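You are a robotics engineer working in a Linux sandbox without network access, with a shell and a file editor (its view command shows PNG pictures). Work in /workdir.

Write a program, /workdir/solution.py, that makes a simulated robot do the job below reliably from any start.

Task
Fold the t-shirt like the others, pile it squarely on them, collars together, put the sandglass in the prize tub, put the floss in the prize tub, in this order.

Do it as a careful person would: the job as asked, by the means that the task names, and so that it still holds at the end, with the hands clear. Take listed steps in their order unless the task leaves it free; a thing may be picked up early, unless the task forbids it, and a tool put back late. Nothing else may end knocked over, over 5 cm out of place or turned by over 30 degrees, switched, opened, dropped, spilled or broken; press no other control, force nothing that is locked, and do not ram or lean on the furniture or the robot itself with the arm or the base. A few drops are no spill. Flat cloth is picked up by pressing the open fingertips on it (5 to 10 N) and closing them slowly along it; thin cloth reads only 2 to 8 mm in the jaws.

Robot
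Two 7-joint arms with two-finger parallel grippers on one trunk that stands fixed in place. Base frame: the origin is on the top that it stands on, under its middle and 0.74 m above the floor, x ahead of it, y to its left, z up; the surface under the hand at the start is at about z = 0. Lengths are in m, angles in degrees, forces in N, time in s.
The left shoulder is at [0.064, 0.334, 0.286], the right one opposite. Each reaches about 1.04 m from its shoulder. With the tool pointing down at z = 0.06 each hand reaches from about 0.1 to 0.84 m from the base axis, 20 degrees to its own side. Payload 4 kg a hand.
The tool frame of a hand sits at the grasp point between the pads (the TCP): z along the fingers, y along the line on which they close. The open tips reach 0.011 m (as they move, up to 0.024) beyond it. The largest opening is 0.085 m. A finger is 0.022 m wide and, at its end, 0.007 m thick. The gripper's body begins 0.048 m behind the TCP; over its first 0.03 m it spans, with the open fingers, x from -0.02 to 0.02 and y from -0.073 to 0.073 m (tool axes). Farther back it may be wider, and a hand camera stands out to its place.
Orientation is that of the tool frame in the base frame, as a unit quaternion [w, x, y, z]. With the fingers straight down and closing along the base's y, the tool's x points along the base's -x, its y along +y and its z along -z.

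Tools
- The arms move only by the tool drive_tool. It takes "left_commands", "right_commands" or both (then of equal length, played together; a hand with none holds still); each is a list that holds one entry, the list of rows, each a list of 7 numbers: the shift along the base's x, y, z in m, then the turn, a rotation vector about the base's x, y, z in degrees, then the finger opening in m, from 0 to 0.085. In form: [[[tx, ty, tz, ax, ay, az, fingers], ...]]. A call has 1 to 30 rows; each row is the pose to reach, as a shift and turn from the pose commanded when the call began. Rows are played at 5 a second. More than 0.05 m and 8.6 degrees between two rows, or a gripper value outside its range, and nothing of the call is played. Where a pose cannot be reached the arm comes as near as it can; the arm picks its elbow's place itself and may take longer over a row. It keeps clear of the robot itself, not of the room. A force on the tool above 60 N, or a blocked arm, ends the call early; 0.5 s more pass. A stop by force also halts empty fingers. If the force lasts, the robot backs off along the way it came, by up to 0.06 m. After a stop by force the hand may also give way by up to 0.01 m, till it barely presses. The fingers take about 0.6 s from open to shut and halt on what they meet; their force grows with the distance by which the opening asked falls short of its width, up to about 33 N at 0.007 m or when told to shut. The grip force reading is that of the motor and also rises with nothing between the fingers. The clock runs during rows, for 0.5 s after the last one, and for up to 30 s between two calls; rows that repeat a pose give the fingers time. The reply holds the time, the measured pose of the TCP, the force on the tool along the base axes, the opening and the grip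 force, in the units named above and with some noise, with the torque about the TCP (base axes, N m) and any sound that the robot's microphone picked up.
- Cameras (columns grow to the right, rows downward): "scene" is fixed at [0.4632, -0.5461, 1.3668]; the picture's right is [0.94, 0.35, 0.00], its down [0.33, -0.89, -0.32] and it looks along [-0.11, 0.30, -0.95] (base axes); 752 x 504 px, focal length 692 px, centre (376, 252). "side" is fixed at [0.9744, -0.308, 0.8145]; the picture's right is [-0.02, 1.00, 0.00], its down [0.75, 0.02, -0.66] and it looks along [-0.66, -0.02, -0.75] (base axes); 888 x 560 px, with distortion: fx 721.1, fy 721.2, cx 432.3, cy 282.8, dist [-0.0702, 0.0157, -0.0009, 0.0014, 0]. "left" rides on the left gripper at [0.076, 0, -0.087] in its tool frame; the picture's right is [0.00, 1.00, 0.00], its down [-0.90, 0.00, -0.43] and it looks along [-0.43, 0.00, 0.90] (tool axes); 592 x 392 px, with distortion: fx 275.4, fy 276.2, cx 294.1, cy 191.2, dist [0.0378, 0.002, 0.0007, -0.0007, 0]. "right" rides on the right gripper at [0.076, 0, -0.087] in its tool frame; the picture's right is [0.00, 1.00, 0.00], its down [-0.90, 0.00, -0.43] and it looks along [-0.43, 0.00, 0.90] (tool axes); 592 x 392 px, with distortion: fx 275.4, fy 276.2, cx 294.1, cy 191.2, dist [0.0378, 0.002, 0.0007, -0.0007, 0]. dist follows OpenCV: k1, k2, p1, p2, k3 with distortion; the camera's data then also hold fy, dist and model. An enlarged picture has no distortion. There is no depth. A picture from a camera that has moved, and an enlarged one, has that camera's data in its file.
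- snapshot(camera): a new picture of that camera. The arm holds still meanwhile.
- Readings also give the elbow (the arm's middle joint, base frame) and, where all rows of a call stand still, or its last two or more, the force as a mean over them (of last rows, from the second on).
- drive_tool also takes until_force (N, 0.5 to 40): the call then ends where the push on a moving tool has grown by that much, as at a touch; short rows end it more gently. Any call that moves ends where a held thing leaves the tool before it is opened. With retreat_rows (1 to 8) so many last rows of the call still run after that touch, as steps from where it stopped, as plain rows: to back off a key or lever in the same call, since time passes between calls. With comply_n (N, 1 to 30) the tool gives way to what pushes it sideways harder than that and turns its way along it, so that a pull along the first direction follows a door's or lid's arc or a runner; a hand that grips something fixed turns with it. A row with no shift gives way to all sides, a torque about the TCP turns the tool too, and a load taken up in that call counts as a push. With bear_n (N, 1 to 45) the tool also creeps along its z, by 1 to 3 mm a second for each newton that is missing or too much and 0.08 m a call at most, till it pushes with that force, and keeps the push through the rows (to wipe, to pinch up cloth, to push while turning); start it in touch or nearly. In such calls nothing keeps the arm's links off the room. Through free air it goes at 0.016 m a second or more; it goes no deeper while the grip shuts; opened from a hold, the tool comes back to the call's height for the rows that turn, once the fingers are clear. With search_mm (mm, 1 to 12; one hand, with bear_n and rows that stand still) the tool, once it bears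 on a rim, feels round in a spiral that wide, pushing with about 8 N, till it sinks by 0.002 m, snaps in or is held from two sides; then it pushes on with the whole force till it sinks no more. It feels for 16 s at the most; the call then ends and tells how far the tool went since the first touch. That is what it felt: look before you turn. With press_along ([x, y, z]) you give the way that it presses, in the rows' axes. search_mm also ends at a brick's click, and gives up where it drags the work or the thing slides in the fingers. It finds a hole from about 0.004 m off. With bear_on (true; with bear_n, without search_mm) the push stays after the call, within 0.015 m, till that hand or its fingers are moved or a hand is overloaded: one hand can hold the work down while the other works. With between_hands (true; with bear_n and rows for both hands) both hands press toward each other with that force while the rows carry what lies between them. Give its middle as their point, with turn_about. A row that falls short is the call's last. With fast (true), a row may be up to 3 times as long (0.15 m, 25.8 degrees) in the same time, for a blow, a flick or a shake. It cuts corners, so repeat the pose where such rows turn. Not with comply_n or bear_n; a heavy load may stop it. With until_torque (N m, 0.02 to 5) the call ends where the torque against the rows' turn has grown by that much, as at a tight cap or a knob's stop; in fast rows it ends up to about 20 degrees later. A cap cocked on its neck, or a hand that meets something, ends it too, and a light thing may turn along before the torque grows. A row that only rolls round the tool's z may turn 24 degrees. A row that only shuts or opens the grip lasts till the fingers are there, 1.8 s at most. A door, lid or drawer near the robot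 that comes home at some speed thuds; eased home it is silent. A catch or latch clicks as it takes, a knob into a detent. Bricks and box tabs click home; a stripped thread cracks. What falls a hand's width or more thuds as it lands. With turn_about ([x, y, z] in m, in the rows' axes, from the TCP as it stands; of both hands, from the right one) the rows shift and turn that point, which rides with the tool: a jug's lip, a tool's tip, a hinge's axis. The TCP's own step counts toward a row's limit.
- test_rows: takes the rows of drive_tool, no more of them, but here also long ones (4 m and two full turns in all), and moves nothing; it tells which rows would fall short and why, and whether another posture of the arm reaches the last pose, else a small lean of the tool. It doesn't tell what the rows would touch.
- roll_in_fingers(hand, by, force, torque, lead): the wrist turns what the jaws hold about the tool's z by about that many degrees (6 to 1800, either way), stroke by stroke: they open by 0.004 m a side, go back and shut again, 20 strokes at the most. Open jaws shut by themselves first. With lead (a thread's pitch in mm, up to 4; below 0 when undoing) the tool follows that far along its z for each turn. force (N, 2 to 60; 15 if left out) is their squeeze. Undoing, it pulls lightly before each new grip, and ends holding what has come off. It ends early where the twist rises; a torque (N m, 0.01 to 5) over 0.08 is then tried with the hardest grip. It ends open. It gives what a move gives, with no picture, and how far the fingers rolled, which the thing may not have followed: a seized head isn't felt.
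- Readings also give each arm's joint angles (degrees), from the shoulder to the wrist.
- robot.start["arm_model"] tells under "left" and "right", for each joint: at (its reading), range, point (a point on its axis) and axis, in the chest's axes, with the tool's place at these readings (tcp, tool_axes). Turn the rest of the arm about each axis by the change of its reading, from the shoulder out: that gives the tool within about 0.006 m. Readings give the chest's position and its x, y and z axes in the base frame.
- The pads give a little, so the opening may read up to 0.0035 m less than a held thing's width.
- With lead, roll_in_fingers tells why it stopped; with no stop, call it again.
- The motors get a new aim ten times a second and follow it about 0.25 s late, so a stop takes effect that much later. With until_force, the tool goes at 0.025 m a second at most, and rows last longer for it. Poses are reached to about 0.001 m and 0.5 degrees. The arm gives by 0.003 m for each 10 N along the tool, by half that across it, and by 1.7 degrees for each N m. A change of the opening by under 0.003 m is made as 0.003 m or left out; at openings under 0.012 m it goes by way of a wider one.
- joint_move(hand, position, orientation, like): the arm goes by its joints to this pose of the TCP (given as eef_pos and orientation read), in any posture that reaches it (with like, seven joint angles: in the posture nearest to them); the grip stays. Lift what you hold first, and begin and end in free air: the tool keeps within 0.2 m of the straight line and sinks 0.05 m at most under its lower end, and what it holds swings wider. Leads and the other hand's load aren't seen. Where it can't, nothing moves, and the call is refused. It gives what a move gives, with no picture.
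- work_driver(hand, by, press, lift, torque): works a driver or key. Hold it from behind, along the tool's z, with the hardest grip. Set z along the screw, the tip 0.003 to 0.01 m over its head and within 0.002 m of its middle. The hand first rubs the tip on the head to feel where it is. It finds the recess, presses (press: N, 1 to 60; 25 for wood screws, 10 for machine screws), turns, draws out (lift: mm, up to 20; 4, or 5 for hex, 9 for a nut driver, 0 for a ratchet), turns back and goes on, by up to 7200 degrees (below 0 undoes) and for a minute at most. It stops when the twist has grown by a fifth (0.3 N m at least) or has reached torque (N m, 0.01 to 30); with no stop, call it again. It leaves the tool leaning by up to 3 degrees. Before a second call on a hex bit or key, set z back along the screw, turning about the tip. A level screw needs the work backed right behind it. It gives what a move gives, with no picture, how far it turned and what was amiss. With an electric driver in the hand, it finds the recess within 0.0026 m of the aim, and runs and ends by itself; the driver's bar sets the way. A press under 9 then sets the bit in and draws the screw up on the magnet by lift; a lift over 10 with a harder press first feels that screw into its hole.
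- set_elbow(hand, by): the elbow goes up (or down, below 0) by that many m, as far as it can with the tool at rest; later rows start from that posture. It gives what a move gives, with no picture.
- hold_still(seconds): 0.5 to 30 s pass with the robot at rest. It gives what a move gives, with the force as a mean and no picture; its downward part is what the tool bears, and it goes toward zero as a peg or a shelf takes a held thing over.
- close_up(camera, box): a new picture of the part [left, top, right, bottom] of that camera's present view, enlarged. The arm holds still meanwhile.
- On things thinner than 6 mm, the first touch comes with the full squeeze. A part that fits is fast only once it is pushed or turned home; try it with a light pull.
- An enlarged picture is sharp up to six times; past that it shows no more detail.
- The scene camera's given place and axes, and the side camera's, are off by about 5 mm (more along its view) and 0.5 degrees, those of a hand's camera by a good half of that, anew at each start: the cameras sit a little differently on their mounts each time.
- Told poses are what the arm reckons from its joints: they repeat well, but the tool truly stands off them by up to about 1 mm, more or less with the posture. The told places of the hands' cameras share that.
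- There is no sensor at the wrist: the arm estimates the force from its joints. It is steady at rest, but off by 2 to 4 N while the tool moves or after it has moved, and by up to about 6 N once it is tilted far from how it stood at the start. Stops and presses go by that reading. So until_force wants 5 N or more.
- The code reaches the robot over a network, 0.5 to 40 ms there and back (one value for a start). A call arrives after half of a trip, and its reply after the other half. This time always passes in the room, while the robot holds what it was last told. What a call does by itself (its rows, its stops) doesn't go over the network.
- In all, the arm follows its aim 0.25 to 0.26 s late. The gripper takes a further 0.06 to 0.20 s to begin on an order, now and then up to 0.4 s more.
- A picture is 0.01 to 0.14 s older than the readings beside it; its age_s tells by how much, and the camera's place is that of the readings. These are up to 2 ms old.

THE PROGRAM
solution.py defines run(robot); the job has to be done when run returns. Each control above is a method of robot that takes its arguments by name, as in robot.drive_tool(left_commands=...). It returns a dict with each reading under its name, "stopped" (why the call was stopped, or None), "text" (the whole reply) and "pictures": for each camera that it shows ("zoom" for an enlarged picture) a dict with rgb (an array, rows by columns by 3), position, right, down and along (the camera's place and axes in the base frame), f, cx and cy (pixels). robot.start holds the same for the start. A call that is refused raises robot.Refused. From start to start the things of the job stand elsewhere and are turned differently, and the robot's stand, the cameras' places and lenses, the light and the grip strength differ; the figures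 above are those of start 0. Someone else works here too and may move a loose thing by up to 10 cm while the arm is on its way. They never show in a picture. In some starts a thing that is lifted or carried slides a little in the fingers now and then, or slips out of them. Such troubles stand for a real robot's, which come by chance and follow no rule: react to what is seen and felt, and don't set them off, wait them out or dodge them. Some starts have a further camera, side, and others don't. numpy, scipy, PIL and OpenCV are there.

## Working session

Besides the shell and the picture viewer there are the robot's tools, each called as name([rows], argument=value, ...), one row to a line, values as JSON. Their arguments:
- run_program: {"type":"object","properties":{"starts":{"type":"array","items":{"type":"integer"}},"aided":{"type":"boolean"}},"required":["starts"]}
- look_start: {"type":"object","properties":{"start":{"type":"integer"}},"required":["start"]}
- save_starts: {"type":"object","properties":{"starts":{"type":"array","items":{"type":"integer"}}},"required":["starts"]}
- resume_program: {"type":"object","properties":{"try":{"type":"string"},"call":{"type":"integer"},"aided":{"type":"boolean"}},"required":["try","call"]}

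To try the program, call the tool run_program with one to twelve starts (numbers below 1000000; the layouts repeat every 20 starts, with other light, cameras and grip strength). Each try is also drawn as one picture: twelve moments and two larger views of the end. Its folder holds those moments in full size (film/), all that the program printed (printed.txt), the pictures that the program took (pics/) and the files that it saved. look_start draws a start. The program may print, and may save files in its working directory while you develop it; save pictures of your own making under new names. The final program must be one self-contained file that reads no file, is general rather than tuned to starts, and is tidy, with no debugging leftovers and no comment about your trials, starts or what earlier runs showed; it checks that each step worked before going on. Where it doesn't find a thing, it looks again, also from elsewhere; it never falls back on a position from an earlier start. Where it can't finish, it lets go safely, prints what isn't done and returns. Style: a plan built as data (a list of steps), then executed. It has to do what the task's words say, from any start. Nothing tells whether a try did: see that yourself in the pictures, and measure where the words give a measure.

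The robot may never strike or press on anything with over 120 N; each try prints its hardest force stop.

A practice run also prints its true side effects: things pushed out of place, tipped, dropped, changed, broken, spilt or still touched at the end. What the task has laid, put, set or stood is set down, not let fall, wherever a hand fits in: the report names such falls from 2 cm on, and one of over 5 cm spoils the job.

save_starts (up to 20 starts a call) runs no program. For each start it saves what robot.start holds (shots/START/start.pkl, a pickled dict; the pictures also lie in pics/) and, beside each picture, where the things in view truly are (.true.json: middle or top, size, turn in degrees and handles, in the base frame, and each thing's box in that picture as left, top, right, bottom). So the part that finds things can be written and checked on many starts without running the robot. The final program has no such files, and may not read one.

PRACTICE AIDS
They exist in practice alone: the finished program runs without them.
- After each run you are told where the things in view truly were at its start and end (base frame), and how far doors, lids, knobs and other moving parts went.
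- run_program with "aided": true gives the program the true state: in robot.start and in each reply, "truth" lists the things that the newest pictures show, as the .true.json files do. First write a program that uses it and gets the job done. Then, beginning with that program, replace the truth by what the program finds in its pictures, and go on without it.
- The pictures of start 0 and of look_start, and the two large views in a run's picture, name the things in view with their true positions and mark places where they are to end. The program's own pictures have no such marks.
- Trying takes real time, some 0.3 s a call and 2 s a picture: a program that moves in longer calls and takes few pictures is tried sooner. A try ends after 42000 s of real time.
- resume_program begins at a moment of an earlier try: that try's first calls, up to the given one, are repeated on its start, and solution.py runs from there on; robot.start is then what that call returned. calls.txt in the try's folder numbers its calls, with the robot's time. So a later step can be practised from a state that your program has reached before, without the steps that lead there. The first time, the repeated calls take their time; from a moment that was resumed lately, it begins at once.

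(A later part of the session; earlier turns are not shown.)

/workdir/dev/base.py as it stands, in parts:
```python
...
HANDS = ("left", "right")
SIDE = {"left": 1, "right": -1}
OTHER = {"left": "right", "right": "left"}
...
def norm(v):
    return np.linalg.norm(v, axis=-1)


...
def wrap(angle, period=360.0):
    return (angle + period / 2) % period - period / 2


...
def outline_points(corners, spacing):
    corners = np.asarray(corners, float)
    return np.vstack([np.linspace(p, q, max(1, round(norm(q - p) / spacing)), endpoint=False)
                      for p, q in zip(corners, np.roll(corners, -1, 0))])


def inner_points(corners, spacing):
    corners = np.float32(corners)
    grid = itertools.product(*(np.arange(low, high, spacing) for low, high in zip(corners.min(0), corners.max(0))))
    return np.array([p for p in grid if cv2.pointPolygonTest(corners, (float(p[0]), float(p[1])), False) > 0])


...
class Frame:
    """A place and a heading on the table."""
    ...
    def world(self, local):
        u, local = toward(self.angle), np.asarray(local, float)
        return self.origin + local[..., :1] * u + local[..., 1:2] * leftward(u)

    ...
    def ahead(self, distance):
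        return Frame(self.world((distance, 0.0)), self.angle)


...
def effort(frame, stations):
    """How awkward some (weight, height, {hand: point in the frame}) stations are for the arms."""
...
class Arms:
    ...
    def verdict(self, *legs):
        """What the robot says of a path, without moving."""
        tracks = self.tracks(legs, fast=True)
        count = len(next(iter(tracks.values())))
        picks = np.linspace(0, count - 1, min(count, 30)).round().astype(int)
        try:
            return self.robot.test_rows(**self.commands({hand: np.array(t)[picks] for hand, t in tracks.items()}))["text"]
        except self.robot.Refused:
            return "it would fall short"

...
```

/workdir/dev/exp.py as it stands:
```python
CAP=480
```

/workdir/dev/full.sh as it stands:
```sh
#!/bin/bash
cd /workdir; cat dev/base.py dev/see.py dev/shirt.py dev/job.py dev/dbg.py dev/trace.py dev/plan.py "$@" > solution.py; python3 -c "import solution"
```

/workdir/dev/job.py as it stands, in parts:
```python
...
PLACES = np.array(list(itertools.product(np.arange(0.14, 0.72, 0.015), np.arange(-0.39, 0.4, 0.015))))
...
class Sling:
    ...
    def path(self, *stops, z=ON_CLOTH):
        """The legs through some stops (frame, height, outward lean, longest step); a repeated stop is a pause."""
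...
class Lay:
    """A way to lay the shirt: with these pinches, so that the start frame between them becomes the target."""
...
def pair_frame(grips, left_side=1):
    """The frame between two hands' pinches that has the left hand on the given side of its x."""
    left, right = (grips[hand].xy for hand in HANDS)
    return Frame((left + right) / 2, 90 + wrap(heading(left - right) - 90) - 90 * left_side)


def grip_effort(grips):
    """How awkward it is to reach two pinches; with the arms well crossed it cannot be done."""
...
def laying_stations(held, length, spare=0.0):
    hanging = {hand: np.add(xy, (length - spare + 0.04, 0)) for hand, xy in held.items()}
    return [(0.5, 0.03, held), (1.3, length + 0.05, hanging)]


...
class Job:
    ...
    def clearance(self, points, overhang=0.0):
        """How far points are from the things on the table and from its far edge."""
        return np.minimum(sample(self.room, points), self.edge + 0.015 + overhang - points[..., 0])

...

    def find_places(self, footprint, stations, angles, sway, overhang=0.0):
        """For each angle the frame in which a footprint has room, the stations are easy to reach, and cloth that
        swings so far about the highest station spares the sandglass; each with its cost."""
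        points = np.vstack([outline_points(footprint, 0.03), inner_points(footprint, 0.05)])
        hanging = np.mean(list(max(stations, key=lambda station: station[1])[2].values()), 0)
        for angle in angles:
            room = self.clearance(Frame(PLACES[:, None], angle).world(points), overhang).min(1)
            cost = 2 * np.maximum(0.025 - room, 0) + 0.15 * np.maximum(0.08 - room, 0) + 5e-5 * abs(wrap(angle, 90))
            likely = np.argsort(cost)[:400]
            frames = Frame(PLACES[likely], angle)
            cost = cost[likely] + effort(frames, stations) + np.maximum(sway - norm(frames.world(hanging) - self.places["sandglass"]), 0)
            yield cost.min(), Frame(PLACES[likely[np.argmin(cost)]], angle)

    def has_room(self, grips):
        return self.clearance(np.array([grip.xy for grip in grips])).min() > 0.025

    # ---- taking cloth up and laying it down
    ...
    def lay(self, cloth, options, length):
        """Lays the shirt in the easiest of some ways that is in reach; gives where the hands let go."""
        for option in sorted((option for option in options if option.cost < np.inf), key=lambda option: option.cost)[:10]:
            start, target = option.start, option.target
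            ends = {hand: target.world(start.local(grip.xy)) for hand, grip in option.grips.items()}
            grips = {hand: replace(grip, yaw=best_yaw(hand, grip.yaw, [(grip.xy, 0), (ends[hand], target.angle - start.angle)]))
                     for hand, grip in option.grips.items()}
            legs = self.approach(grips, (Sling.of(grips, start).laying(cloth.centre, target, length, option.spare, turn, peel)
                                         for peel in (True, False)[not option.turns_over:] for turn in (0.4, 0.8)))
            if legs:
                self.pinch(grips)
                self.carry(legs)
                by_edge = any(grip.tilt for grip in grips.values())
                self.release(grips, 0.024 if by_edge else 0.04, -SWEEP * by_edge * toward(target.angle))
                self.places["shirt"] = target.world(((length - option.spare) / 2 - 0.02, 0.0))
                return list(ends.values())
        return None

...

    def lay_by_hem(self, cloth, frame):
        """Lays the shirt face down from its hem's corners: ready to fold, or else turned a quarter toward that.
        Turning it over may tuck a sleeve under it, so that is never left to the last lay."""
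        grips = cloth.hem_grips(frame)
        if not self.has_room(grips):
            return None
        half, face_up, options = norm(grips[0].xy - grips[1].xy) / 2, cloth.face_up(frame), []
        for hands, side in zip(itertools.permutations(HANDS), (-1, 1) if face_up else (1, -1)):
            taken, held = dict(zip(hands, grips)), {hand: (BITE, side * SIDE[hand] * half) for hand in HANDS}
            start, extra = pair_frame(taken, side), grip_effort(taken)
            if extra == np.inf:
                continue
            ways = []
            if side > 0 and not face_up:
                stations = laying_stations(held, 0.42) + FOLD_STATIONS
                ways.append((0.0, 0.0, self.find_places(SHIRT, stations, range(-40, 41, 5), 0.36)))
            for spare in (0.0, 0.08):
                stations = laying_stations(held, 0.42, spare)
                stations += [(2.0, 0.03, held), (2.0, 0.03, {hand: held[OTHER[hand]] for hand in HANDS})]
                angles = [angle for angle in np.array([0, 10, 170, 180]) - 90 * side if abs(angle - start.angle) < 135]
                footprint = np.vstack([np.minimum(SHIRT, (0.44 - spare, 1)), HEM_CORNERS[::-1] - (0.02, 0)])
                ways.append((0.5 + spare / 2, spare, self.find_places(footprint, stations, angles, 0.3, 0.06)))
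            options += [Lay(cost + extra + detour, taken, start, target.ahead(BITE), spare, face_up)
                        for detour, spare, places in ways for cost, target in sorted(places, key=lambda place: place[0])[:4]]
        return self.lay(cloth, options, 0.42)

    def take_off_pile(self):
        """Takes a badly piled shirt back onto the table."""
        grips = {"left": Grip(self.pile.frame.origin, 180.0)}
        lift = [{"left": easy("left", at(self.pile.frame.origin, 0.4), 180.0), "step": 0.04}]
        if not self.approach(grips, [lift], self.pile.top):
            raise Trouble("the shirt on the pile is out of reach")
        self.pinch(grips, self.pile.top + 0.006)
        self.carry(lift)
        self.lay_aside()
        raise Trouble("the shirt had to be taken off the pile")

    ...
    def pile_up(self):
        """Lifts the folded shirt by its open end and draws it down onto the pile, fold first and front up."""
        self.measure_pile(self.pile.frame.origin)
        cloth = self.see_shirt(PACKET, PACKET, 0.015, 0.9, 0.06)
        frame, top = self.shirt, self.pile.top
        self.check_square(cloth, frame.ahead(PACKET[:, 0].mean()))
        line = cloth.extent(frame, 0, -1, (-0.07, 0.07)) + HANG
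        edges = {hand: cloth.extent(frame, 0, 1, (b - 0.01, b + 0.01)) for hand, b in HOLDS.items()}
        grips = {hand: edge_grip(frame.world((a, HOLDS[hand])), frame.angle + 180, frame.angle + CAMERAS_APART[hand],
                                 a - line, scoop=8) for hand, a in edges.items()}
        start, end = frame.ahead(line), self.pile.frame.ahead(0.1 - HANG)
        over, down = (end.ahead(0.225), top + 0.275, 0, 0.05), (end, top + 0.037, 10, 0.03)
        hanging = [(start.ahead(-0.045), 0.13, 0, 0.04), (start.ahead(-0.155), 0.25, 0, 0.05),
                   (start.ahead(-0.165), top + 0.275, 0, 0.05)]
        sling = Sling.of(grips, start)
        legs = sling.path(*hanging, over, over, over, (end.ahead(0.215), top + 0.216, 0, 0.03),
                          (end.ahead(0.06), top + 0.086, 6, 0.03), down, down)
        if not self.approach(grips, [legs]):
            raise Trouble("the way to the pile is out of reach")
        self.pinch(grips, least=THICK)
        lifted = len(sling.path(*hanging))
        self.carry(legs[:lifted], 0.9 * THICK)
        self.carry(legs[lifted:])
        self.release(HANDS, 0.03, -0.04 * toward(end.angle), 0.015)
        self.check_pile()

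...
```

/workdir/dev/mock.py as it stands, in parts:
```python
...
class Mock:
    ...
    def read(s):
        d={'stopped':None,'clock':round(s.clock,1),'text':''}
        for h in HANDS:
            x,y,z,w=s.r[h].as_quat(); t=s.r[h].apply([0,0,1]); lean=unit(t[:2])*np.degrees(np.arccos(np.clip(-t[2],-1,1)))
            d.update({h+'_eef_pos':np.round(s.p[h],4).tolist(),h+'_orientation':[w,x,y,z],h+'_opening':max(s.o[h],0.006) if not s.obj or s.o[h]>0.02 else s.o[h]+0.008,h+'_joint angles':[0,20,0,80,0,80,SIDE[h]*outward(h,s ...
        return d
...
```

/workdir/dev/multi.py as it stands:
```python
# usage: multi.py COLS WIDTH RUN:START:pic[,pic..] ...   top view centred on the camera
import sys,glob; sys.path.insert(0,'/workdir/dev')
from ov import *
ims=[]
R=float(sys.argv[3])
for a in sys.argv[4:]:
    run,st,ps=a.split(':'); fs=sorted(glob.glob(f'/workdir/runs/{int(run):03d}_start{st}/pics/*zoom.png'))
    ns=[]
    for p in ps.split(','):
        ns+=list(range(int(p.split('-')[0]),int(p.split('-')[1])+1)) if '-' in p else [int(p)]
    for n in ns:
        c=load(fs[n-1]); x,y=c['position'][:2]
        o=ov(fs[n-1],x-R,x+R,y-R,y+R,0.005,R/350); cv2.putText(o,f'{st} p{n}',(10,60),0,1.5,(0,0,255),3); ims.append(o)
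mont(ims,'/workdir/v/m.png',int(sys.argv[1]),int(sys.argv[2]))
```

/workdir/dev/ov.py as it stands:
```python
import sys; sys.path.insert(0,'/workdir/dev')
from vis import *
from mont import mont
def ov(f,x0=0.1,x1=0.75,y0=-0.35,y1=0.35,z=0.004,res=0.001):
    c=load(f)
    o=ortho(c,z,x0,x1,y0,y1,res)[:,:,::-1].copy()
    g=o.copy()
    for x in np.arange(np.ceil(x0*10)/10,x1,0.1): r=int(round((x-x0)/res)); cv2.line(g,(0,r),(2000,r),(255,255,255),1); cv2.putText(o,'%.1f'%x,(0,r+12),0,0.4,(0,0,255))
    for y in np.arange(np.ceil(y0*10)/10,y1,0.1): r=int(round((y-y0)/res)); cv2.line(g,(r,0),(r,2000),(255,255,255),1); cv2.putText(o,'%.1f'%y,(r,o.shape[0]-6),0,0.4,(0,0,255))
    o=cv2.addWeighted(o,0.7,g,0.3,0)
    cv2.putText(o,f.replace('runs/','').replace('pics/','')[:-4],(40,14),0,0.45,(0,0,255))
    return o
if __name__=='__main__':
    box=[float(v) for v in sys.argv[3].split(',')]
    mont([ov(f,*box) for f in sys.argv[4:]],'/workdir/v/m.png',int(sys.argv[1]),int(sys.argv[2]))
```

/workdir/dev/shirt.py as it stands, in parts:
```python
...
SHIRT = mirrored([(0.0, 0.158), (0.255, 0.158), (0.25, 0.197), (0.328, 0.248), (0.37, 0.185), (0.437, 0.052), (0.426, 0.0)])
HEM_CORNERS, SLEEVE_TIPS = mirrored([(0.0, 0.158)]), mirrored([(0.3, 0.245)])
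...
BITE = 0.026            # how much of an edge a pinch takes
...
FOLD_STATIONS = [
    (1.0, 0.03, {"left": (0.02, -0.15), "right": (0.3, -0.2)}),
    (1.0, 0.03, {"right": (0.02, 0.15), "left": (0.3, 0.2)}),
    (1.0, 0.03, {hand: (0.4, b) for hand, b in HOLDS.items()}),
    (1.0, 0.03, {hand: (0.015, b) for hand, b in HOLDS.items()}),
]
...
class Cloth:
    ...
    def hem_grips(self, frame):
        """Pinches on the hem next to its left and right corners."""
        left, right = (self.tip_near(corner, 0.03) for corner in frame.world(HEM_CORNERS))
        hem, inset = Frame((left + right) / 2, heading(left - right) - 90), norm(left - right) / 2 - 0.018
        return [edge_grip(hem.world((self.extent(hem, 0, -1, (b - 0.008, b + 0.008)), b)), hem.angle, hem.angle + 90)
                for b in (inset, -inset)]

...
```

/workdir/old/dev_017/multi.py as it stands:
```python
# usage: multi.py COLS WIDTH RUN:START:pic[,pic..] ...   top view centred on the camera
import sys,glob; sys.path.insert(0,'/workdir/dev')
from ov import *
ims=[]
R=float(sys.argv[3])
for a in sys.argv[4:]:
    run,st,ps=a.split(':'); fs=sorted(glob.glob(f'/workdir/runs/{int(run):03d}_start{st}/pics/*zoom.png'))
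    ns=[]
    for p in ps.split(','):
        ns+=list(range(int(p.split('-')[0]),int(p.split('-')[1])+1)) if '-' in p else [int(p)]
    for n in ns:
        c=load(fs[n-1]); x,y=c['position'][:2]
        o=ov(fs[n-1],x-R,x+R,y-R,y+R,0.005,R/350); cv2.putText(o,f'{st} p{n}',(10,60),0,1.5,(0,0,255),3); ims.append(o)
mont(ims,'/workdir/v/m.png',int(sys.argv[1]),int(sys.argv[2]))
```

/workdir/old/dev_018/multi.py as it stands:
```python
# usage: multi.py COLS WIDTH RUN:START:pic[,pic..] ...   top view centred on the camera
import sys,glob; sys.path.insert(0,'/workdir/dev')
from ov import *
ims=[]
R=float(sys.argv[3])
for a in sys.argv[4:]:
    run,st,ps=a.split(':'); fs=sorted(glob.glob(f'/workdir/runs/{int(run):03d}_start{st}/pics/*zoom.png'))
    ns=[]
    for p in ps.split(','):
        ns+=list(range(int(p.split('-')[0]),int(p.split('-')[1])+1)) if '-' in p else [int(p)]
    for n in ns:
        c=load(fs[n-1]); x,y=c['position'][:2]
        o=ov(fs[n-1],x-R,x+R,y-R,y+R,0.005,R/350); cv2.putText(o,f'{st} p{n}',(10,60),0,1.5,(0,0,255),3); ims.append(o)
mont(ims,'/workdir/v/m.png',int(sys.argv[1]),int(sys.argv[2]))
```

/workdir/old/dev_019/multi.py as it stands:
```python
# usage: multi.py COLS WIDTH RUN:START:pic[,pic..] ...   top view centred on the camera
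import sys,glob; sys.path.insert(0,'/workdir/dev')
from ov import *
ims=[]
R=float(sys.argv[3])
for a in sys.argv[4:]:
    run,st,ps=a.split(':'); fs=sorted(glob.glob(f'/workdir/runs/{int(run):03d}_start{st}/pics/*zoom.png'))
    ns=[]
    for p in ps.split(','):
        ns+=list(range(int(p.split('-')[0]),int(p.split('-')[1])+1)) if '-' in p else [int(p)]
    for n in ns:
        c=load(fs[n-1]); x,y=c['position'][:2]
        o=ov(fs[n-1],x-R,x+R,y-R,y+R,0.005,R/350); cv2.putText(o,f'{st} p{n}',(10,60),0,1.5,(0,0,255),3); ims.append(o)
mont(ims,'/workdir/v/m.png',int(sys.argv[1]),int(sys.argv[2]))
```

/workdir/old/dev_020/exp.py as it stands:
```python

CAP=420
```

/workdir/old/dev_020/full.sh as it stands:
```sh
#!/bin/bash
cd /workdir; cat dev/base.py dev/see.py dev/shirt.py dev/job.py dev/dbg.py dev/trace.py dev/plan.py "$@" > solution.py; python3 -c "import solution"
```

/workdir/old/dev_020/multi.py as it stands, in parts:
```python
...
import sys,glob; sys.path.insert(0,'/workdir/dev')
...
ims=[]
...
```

View /workdir/v/m.png

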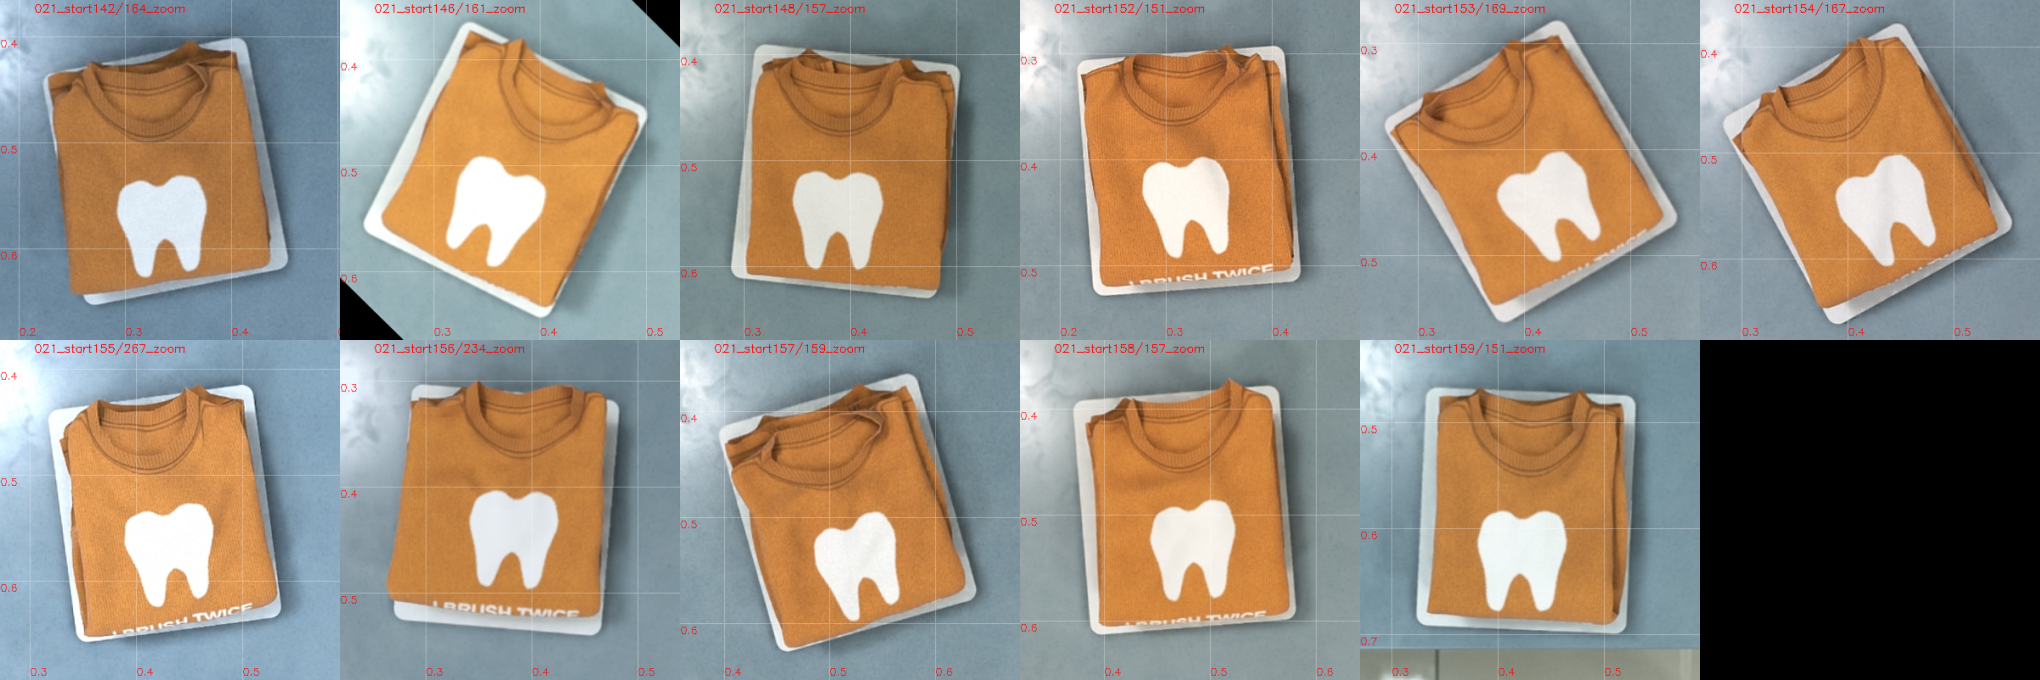

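```bash
cd /workdir; awk '/pic 8 /,/pic 9 /' runs/021_start150/log.txt | grep -E "UNREACH|laying|elbow" | cut -c1-200 | sed "s/{'.*//; s/ (1 is at the shoulder)//g; s/would fall short//; s/; another.*//" | awk '/laying/{l=$0;next} /UNREACH/{if (l ~ /0.4 PEEL/ || l ~ /0.8 *$/) print l, $0; next} {print}' | head -34; sed -n 1,60p dev/kin.py; grep -h "UNREACH" runs/02[01]*/log.txt | sed 's/row [0-9, ]*//g; s/short by.*//' | sort | uniq -c
```

```text
  elbow left [3.1, 49.1, -35.8, 67.5, 24.3, 75.1, 46.8] 99.4 -> [12.3, 45.1, -15.4, 68.1, 8.9, 72.2, 56.9] 100.9
  laying [ 0.575 -0.011] 6 -> [ 0.355 -0.169] 80 0.08 0.4 PEEL    UNREACH left hand : row 17, 18, 19 (row 17: joint 6 at its end; short by 0.003 m and 3.0 degrees
  laying [ 0.575 -0.011] 6 -> [ 0.355 -0.169] 80 0.08 0.8     UNREACH left hand : row 13, 14 (row 13: joint 6 at its end; short by 0.025 m and 6.0 degrees
  elbow right [-42.1, 23.0, -50.8, 95.9, 18.7, 70.1, -13.1] 103.2 -> [-27.6, 18.0, -28.7, 96.4, 9.1, 68.0, -3.6] 104.7
  elbow right [35.3, 50.7, 39.3, 63.1, -29.8, 80.4, -83.7] 107.1 -> [26.0, 47.5, 17.5, 62.5, -13.8, 76.5, -93.4] 108.6
  laying [ 0.575 -0.011] 6 -> [ 0.355 -0.169] 80 0.0 0.4 PEEL    UNREACH left hand : row 16, 17, 18, 19 (row 16: joint 6 at its end; short by 0.018 m and 11.0 degrees
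  laying [ 0.575 -0.011] 6 -> [ 0.355 -0.169] 80 0.0 0.8     UNREACH left hand : row 13, 14, 15, 16, 17 (row 13: joint 6 at its end; short by 0.02 m and 3.0 degrees
  elbow right [-47.0, 25.8, -59.4, 96.3, 23.3, 71.2, -17.7] 110.8 -> [-28.2, 18.1, -29.5, 96.7, 9.4, 67.7, -4.1] 112.5
  elbow right [35.0, 50.6, 38.4, 62.9, -29.1, 80.3, -84.4] 114.9 -> [27.4, 47.8, 20.4, 62.5, -15.8, 76.9, -92.4] 116.3
  laying [ 0.575 -0.011] 6 -> [ 0.38  -0.154] 90 0.08 0.4 PEEL    UNREACH left hand : row 16, 17, 18, 19 (row 16: joint 6 at its end; short by 0.031 m and 22.0 degrees
  laying [ 0.575 -0.011] 6 -> [ 0.38  -0.154] 90 0.08 0.8     UNREACH left hand : row 12, 13, 14, 15, 16, 17, 18 (row 12: joint 6 at its end; short by 0.007 m and 2.0 degrees
  elbow right [-44.6, 24.5, -55.1, 95.9, 20.9, 70.9, -15.2] 118.6 -> [-28.0, 18.2, -29.3, 96.4, 9.4, 68.1, -3.8] 120.2
  elbow left [48.9, 57.9, 69.0, 69.6, -52.0, 89.5, -83.8] 122.8 -> [27.9, 44.5, 16.3, 68.5, -13.7, 73.5, -107.6] 125.3
  elbow right [-3.9, 58.9, -58.1, 60.5, 44.3, 85.8, 52.1] 125.3 -> [10.9, 48.5, -15.8, 61.2, 10.7, 76.5, 71.1] 127.4
  laying [ 0.575 -0.011] 6 -> [0.365 0.154] -90 0.08 0.4 PEEL    UNREACH left hand : row 20 (row 20: the arm would meet the other arm; short by 0.031 m and 4.0 degrees
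  laying [ 0.575 -0.011] 6 -> [0.365 0.154] -90 0.08 0.8     UNREACH left hand : row 14, 15, 16, 17 (row 14: the arm would meet the other arm; short by 0.006 m and 1.0 degrees
  elbow left [-48.8, 27.5, -63.8, 96.3, 26.2, 72.4, -20.6] 129.9 -> [-29.8, 18.2, -32.0, 96.8, 10.7, 67.8, -5.2] 131.7
  elbow left [38.8, 47.8, 39.1, 69.1, -29.8, 77.6, -96.8] 134.3 -> [28.9, 44.6, 18.0, 68.6, -14.8, 73.5, -106.7] 135.8
  laying [ 0.575 -0.011] 6 -> [0.31  0.139] -80 0.08 0.4 PEEL    UNREACH left hand : row 20 (row 20: the arm would meet the other arm; short by 0.011 m and 1.0 degrees
  laying [ 0.575 -0.011] 6 -> [0.31  0.139] -80 0.08 0.8     UNREACH left hand : row 14, 15, 16, 17, 18 (row 14: the arm would meet the other arm; short by 0.026 m and 4.0 degrees
  elbow left [-47.8, 26.8, -61.7, 96.1, 24.9, 72.0, -19.3] 138.3 -> [-28.0, 17.9, -29.5, 96.7, 9.7, 67.7, -4.2] 140.1
  elbow left [-0.1, 51.4, -44.4, 67.6, 30.9, 77.0, 42.6] 142.4 -> [11.3, 45.2, -17.3, 68.3, 10.2, 72.1, 56.1] 144.1
  elbow right [44.1, 58.9, 66.6, 63.9, -50.6, 89.9, -72.3] 144.1 -> [43.5, 58.1, 64.3, 63.7, -48.8, 89.0, -73.1] 146.8
  laying [ 0.575 -0.011] 6 -> [ 0.365 -0.154] 90 0.0 0.4 PEEL    UNREACH left hand : row 14, 15, 16, 17, 18, 19, 20 (row 14: joint 6 at its end; short by 0.057 m and 15.0 degrees; no clear posture reaches the last pose from 
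  laying [ 0.575 -0.011] 6 -> [ 0.365 -0.154] 90 0.0 0.8     UNREACH left hand : row 11, 12, 13, 14, 15, 16, 17, 18, 19 (row 11: joint 6 at its end; short by 0.011 m and 2.0 degrees; no clear posture reaches the last pos
  elbow left [48.3, 56.9, 66.6, 69.6, -50.1, 88.0, -84.6] 151.7 -> [28.2, 44.6, 16.6, 68.4, -13.9, 73.5, -107.3] 154.1
  elbow right [4.1, 51.9, -33.0, 60.1, 23.9, 79.4, 63.2] 154.1 -> [13.8, 48.2, -9.2, 60.9, 5.7, 76.5, 74.1] 155.7
  laying [ 0.575 -0.011] 6 -> [0.365 0.154] -90 0.0 0.4 PEEL    UNREACH right hand : row 13, 14, 15, 16, 17, 18, 19, 20, 21, 22 (row 13: joint 6 at its end; short by 0.012 m and 1.0 degrees
  laying [ 0.575 -0.011] 6 -> [0.365 0.154] -90 0.0 0.8     UNREACH left hand : row 14, 15, 16, 17, 18, 19 (row 14: the arm would meet the other arm; short by 0.056 m and 7.0 degrees
  elbow left [-48.5, 27.3, -62.7, 96.0, 25.3, 72.3, -19.4] 158.1 -> [-29.3, 18.3, -31.0, 96.5, 10.0, 67.9, -4.2] 159.9
  elbow left [38.9, 48.1, 39.9, 69.0, -30.4, 78.0, -96.4] 162.4 -> [29.1, 44.7, 18.8, 68.6, -15.6, 73.8, -106.2] 163.9
  laying [ 0.575 -0.011] 6 -> [0.295 0.139] -80 0.0 0.4 PEEL    UNREACH right hand : row 14, 15, 16, 17, 18, 19, 20, 21, 22, 23 (row 14: joint 6 at its end; short by 0.033 m and 10.0 degrees
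  laying [ 0.575 -0.011] 6 -> [0.295 0.139] -80 0.0 0.8     UNREACH left hand : row 15 (row 15: the arm would meet the other arm; short by 0.012 m and 2.0 degrees
  elbow left [-47.5, 26.2, -60.7, 96.5, 24.3, 71.3, -18.5] 166.3 -> [-29.0, 18.1, -30.9, 96.9, 10.3, 67.5, -4.7] 168.1
import pickle,numpy as np,sys
sys.path.insert(0,'/workdir/dev')
from base import *
D=pickle.load(open('/workdir/shots/0/start.pkl','rb'))
class Kin:
    def __init__(s,h,D=D):
        m=D['arm_model'][h]; s.at=np.radians(m['at']); s.rng=np.radians(m['range'])
        c=np.array(D['chest position'])
        s.pt=np.array(m['point'])+c; s.ax=np.array(m['axis']); s.ax/=np.linalg.norm(s.ax,axis=1)[:,None]
        s.tcp=np.array(m['tcp'])+c; s.R=np.array(m['tool_axes']).T
    def fk(s,q,full=False):
        R=np.eye(3); t=np.zeros(3); P=[];A=[]
        for i in range(7):
            P.append(R@s.pt[i]+t); A.append(R@s.ax[i])
            r=cv2.Rodrigues(s.ax[i]*(q[i]-s.at[i]))[0]
            t=t+R@(s.pt[i]-r@s.pt[i]); R=R@r
        return (R@s.tcp+t,R@s.R,np.array(P),np.array(A))
    def ik(s,p,R,q=None,it=100):
        q=s.at.copy() if q is None else q.copy()
        for _ in range(it):
            x,r,P,A=s.fk(q)
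            e=np.r_[p-x,0.3*cv2.Rodrigues(R@r.T)[0].ravel()]
            if np.linalg.norm(e)<1e-4: break
            J=np.vstack([np.cross(A,x-P).T,0.3*A.T])
            n=np.linalg.norm(e); e=e*min(1,0.05/n)
            free=np.ones(7)
            for k in range(3):
                Jf=J*free
                dq=Jf.T@np.linalg.solve(Jf@Jf.T+1e-4*np.eye(6),e)
                bad=((q+dq<s.rng[:,0])|(q+dq>s.rng[:,1]))&(free>0)
                if not bad.any(): break
                free[bad]=0
            q=np.clip(q+dq,s.rng[:,0],s.rng[:,1])
        x,r,P,A=s.fk(q)
        return q,np.linalg.norm(np.r_[p-x,0.3*cv2.Rodrigues(R@r.T)[0].ravel()])
if __name__=='__main__':
    K=Kin('left')
    for lean,ld in ((0,0),(30,0),(45,0),(70,0),(45,-45),(45,-90),(70,-90),(30,180)):
        print('lean',lean,ld,'max z; rows x, cols y=-0.2..0.4')
        for x in (0.15,0.25,0.35,0.45,0.55,0.65):
            row=[]
            for y in (-0.2,-0.1,0,0.1,0.2,0.3,0.4):
                ok=[]; q=None
                for z in np.arange(0,0.95,0.05):
                    q,e=K.ik(np.array([x,y,z]),tool_rot(0,lean,ld).as_matrix(),q,60)
                    if e<2e-3: ok.append(z)
                row.append(f'{min(ok):.2f}-{max(ok):.2f}' if ok else '    -    ')
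            print(x,' '.join(row))
     68   UNREACH left hand would fall short: (: joint 6 at its end (1 is at the shoulder); 
     77   UNREACH left hand would fall short: (: the arm would meet the other arm; 
     27   UNREACH right hand would fall short: (: joint 6 at its end (1 is at the shoulder); 
     11   UNREACH right hand would fall short: (: the arm would meet the other arm; 
```

```bash
cd /workdir; grep -h "neat" runs/021_start{142,156,157}/log.txt | cut -c1-100; python3 dev/multi.py 6 330 0.27 21:156:6,7,10,14,16,17 21:142:11,12,13,15,17,18 21:157:9,10,11,13,15,16
```

```text
  neat a -0.107 0.115 b -0.097 0.095 edges -0.091 0.091 tooth 0.0000 0.000 0.000
  neat a -0.115 0.110 b -0.114 0.089 edges -0.103 0.086 tooth 0.0058 0.046 -0.014
  neat a -0.108 0.124 b -0.103 0.093 edges -0.098 0.092 tooth 0.0000 0.000 0.000
  neat a -0.119 0.100 b -0.113 0.090 edges -0.103 0.088 tooth 0.0057 0.023 0.005
  neat a -0.107 0.116 b -0.093 0.094 edges -0.091 0.092 tooth 0.0000 0.000 0.000
  neat a -0.112 0.110 b -0.097 0.092 edges -0.096 0.090 tooth 0.0053 0.048 -0.006
```

View /workdir/v/m.png

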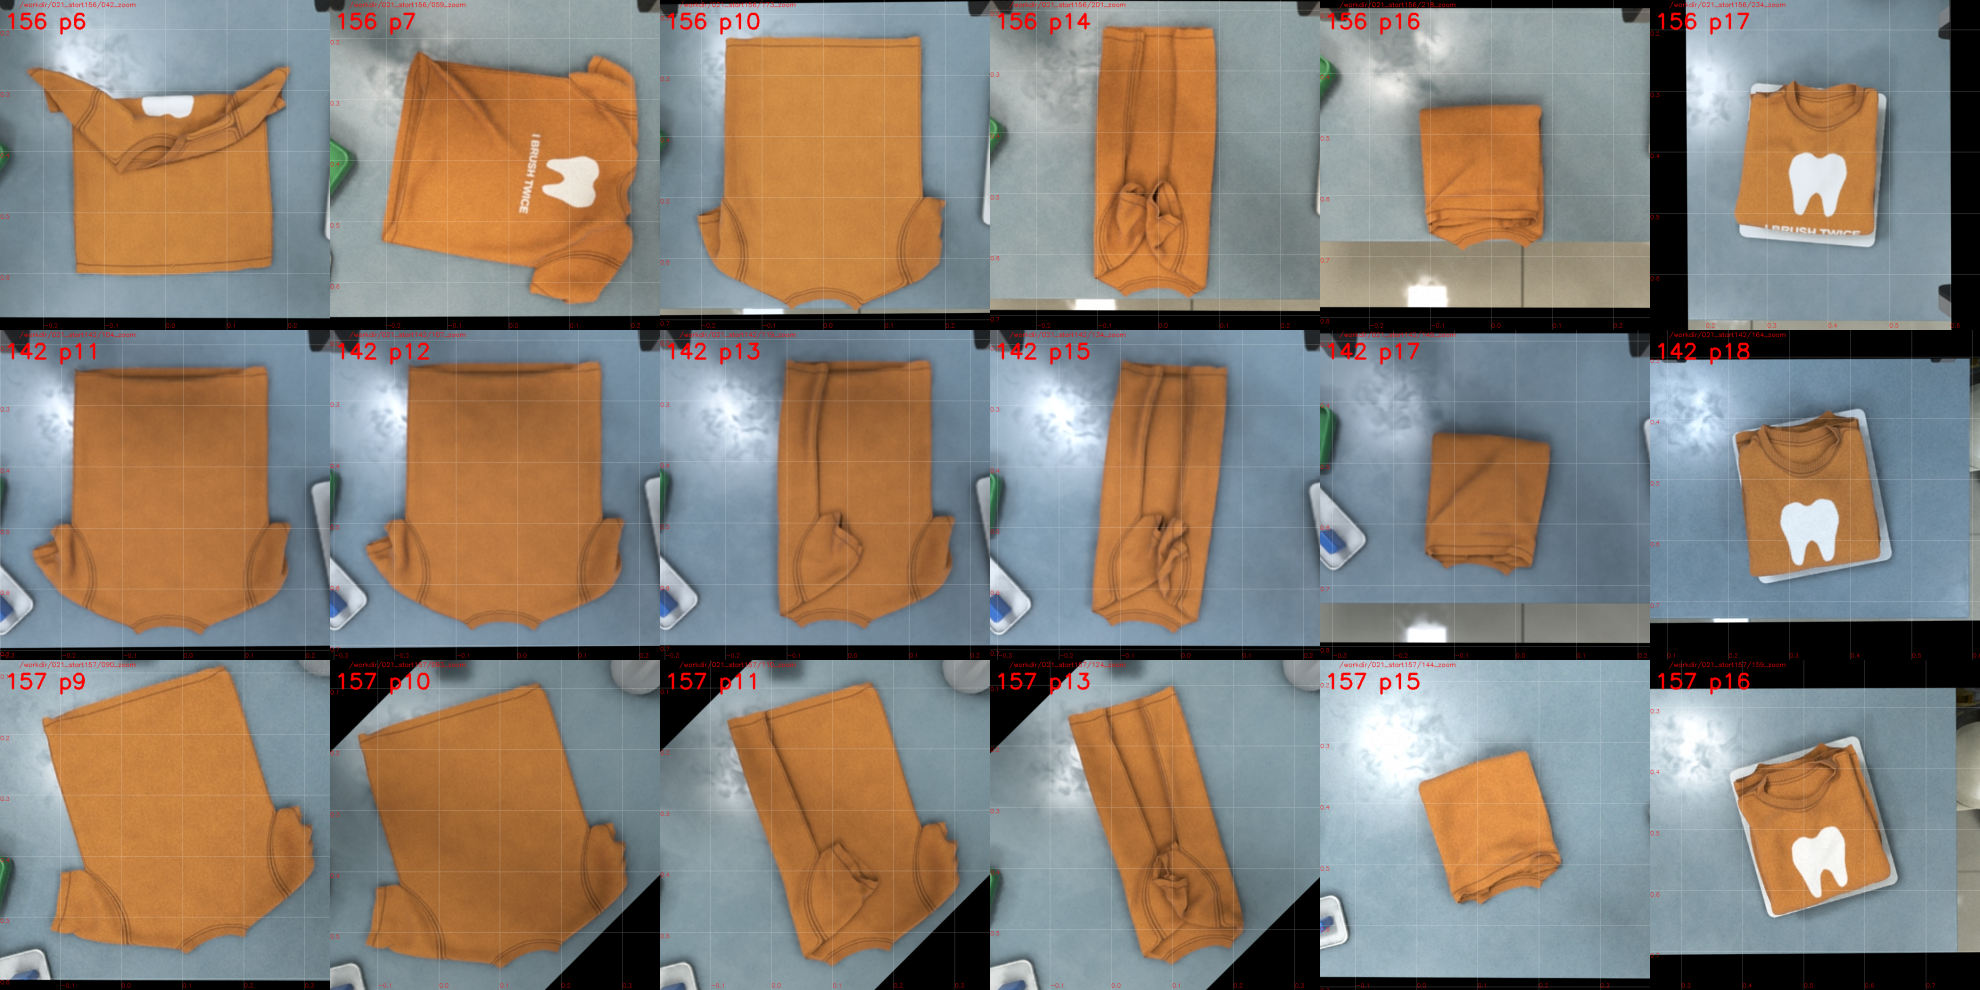

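```bash
cd /workdir; cp -r dev old/dev_021; python3 - <<'E'
def sub(f,a,b):
    s=open(f).read(); assert s.count(a)==1,(f,a,s.count(a)); open(f,'w').write(s.replace(a,b))
J='dev/job.py'
s=open(J).read()
a=s.index("    def lay_by_hem"); b=s.index("    def take_off_pile")
s=s[:a]+'''    def hem_places(self, half, side, turns_over):
        """The groups of places for a lay by the hem, with the left hand on one side: (added cost, spare length, places).
        Turning the shirt over may tuck a sleeve under it, so that is rather done on the way than in the last lay."""
        held = {hand: (BITE, side * SIDE[hand] * half) for hand in HANDS}
        if side > 0:
            stations = laying_stations(held, 0.42) + FOLD_STATIONS
            yield 0.7 * turns_over, 0.0, self.find_places(SHIRT, stations, range(-40, 41, 5), 0.36)
        next_holds = [held] if side > 0 else [held, {hand: held[OTHER[hand]] for hand in HANDS}]
        for spare in (0.0, 0.08):
            stations = laying_stations(held, 0.42, spare) + [(2.0, 0.03, holds) for holds in next_holds]
            footprint = np.vstack([np.minimum(SHIRT, (0.44 - spare, 1)), HEM_CORNERS[::-1] - (0.02, 0)])
            angles = (-80, -70, -60, 60, 70, 80) if side > 0 else (90, 100, 260, 270)
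            yield 0.5 + spare / 2, spare, self.find_places(footprint, stations, angles, 0.3, 0.06)

    def lay_by_hem(self, cloth, frame):
        """Lays the shirt face down from its hem's corners: ready to fold, or else turned part of the way toward that."""
        grips = cloth.hem_grips(frame)
        if not self.has_room(grips):
            return None
        half, face_up, options = norm(grips[0].xy - grips[1].xy) / 2, cloth.face_up(frame), []
        for hands, side in zip(itertools.permutations(HANDS), (-1, 1) if face_up else (1, -1)):
            taken = dict(zip(hands, grips))
            start, reaching = pair_frame(taken, side), grip_effort(taken)
            if reaching < np.inf:
                options += [Lay(cost + added + reaching + 3e-4 * abs(target.angle - start.angle), taken, start,
                                target.ahead(BITE), spare, face_up)
                            for added, spare, places in self.hem_places(half, side, face_up)
                            for cost, target in sorted(places, key=lambda place: place[0])[:4]]
        return self.lay(cloth, options, 0.42)

'''+s[b:]
open(J,'w').write(s)
sub(J,"legs = sling.path(*hanging, over, over, over, (end.ahead(0.215)","legs = sling.path(*hanging, *[over] * 6, (end.ahead(0.215)")
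sub(J,"key=lambda option: option.cost)[:10]:","key=lambda option: option.cost)[:12]:")
E
dev/full.sh dev/exp.py; time python3 dev/mock.py 20 25 30 32 37 39 | cut -c1-160
```

```text
20 clock 175 cpu 10 lays 5 {'lay4': (0.022, 'left', [0.27, 0.08, 0.31], 5), 'lay1': (0.036, 'right', [0.33, -0.21, 0.28], 4), 'lay2': (0.036, 'right', [0.34, -0
20 clock 176 cpu 10 lays 5 {'lay3': (0.059, 'right', [0.31, -0.19, 0.34], 6), 'lay4': (0.028, 'right', [0.38, -0.19, 0.34], 8), 'lay1': (0.036, 'right', [0.33, 
25 clock 175 cpu 10 lays 5 {'lay4': (0.027, 'left', [0.24, 0.08, 0.31], 4), 'lay1': (0.029, 'left', [0.32, 0.17, 0.28], 4), 'lay2': (0.028, 'left', [0.33, 0.15,
25 clock 177 cpu 10 lays 5 {'lay3': (0.022, 'left', [0.25, 0.17, 0.44], 21), 'lay4': (0.027, 'left', [0.24, 0.08, 0.31], 4), 'lay1': (0.029, 'left', [0.32, 0.17
30 clock 176 cpu 10 lays 5 {'lay4': (0.052, 'left', [0.32, 0.16, 0.42], 7), 'fold': (0.031, 'right', [0.26, -0.1, 0.31], 9), 'lay3': (0.04, 'left', [0.28, 0.13,
30 clock 176 cpu 11 lays 5 {'lay4': (0.052, 'left', [0.32, 0.16, 0.42], 7), 'lay3': (0.028, 'right', [0.36, -0.16, 0.42], 7), 'fold': (0.031, 'right', [0.26, -0
32 clock 179 cpu 9 lays 5 {'lay2': (0.048, 'left', [0.32, 0.15, 0.42], 7), 'lay4': (0.037, 'right', [0.22, -0.1, 0.28], 4), 'lay3': (0.042, 'right', [0.31, -0.1
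32 clock 180 cpu 10 lays 5 {'lay3': (0.041, 'right', [0.34, -0.19, 0.34], 6), 'lay4': (0.037, 'right', [0.23, -0.1, 0.31], 4), 'lay2': (0.048, 'left', [0.32, 0.
37 clock 180 cpu 10 lays 5 {'lay4': (0.052, 'left', [0.2, 0.08, 0.34], 6), 'fold': (0.052, 'right', [0.32, -0.16, 0.42], 7), 'lay1': (0.046, 'left', [0.34, 0.22
37 clock 208 cpu 12 lays 7 {'lay3': (0.055, 'right', [0.3, -0.16, 0.34], 6), 'lay6': (0.052, 'left', [0.2, 0.08, 0.34], 6), 'fold': (0.053, 'right', [0.32, -0.1
39 clock 172 cpu 10 lays 5 {'lay4': (0.032, 'left', [0.24, 0.06, 0.34], 6), 'fold': (0.024, 'left', [0.37, 0.15, 0.38], 8), 'lay1': (0.054, 'left', [0.32, 0.19,
39 clock 175 cpu 10 lays 5 {'lay4': (0.062, 'left', [0.3, 0.15, 0.33], 8), 'fold': (0.024, 'left', [0.37, 0.15, 0.38], 8), 'lay3': (0.038, 'left', [0.32, 0.13, 
real	2m1.203s
user	1m54.428s
sys	0m4.236s
```

View /workdir/v/m.png

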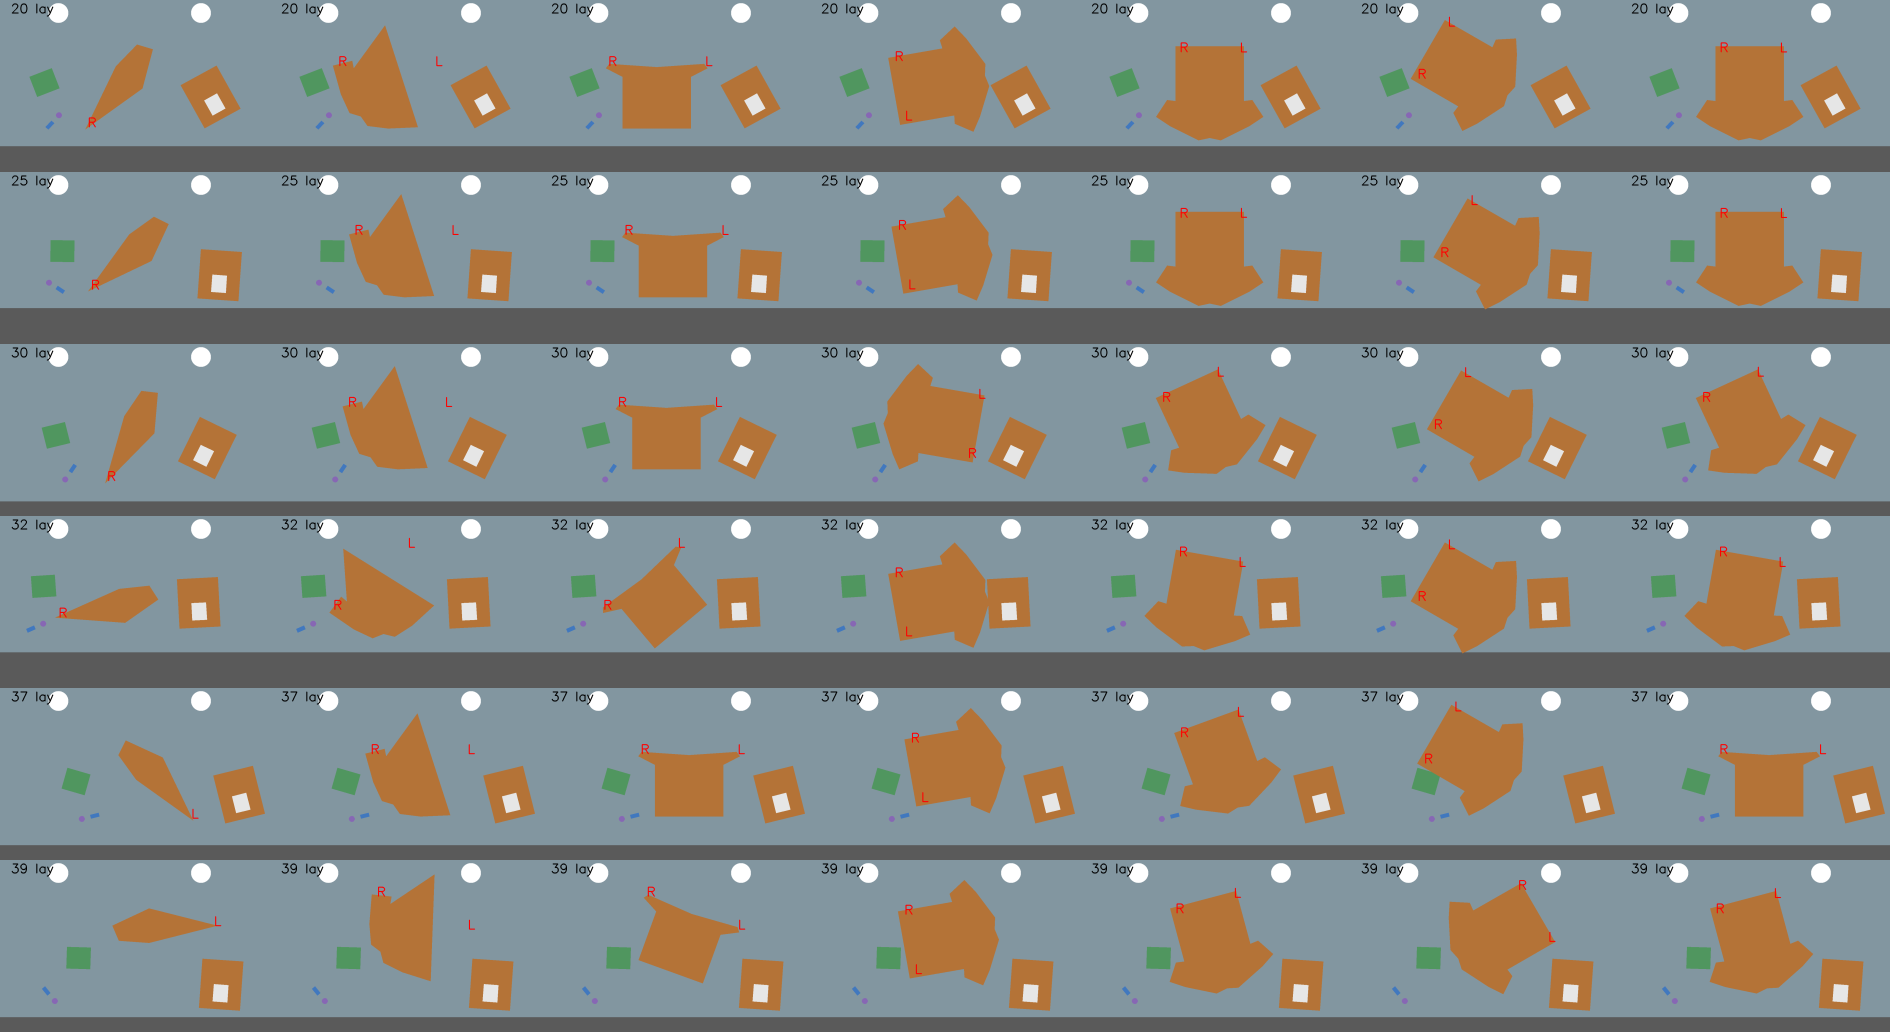

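```bash
cd /workdir; python3 - <<'E'
def sub(f,a,b):
    s=open(f).read(); assert s.count(a)==1,(f,a,s.count(a)); open(f,'w').write(s.replace(a,b))
J='dev/job.py'
s=open(J).read()
a=s.index("    def find_places"); b=s.index("    def has_room")
s=s[:a]+'''    def find_places(self, footprint, stations, angles, sway, overhang=0.0):
        """For each angle the cheapest frame, with its cost: the footprint and the hands at the first station have room,
        all stations are easy to reach, and cloth that sways so far about the second one spares the sandglass."""
        points = np.vstack([outline_points(footprint, 0.03), inner_points(footprint, 0.05)])
        down, hanging = (np.array(list(holds.values())) for _, _, holds in stations[:2])
        for angle in angles:
            frames = Frame(PLACES[:, None], angle)
            room, hand_room = (self.clearance(frames.world(part), overhang).min(1) for part in (points, down))
            gap = norm(frames.world(hanging).mean(1) - self.places["sandglass"])
            cost = (2 * np.maximum(0.025 - room, 0) + 0.15 * np.maximum(0.08 - room, 0) + 3 * np.maximum(0.06 - hand_room, 0)
                    + np.maximum(sway - gap, 0) + 5e-5 * abs(wrap(angle, 90)))
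            likely = np.argsort(cost)[:400]
            cost = cost[likely] + effort(Frame(PLACES[likely], angle), stations)
            yield cost.min(), Frame(PLACES[likely[np.argmin(cost)]], angle)

'''+s[b:]
open(J,'w').write(s)
E
dev/full.sh dev/exp.py; time python3 dev/mock.py 20 25 30 32 37 39 | cut -c1-100
```

```text
20 clock 175 cpu 9 lays 5 {'lay4': (0.022, 'left', [0.27, 0.08, 0.31], 5), 'lay1': (0.036, 'right', 
20 clock 176 cpu 9 lays 5 {'lay3': (0.045, 'right', [0.33, -0.17, 0.34], 6), 'lay4': (0.022, 'left',
25 clock 176 cpu 9 lays 5 {'lay4': (0.027, 'left', [0.24, 0.08, 0.31], 4), 'lay1': (0.051, 'right', 
25 clock 177 cpu 9 lays 5 {'lay3': (0.026, 'left', [0.25, 0.18, 0.44], 23), 'lay4': (0.027, 'left', 
30 clock 176 cpu 9 lays 5 {'lay4': (0.052, 'left', [0.32, 0.16, 0.42], 7), 'fold': (0.031, 'right', 
30 clock 176 cpu 9 lays 5 {'lay4': (0.052, 'left', [0.32, 0.16, 0.42], 7), 'lay3': (0.028, 'right', 
32 clock 182 cpu 9 lays 5 {'lay4': (0.037, 'right', [0.22, -0.1, 0.28], 4), 'pile': (0.023, 'left', 
32 clock 183 cpu 9 lays 5 {'lay3': (0.041, 'right', [0.34, -0.19, 0.34], 6), 'lay4': (0.038, 'right'
37 clock 180 cpu 9 lays 5 {'lay4': (0.052, 'left', [0.2, 0.08, 0.34], 6), 'fold': (0.052, 'right', [
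37 clock 182 cpu 9 lays 5 {'lay4': (0.052, 'left', [0.2, 0.09, 0.34], 6), 'lay3': (0.034, 'left', [0
39 clock 172 cpu 8 lays 5 {'lay4': (0.032, 'left', [0.24, 0.06, 0.34], 6), 'fold': (0.024, 'left', [
39 clock 175 cpu 9 lays 5 {'lay4': (0.062, 'left', [0.3, 0.15, 0.33], 8), 'fold': (0.024, 'left', [0
real	1m46.389s
user	1m47.773s
sys	0m3.083s
```

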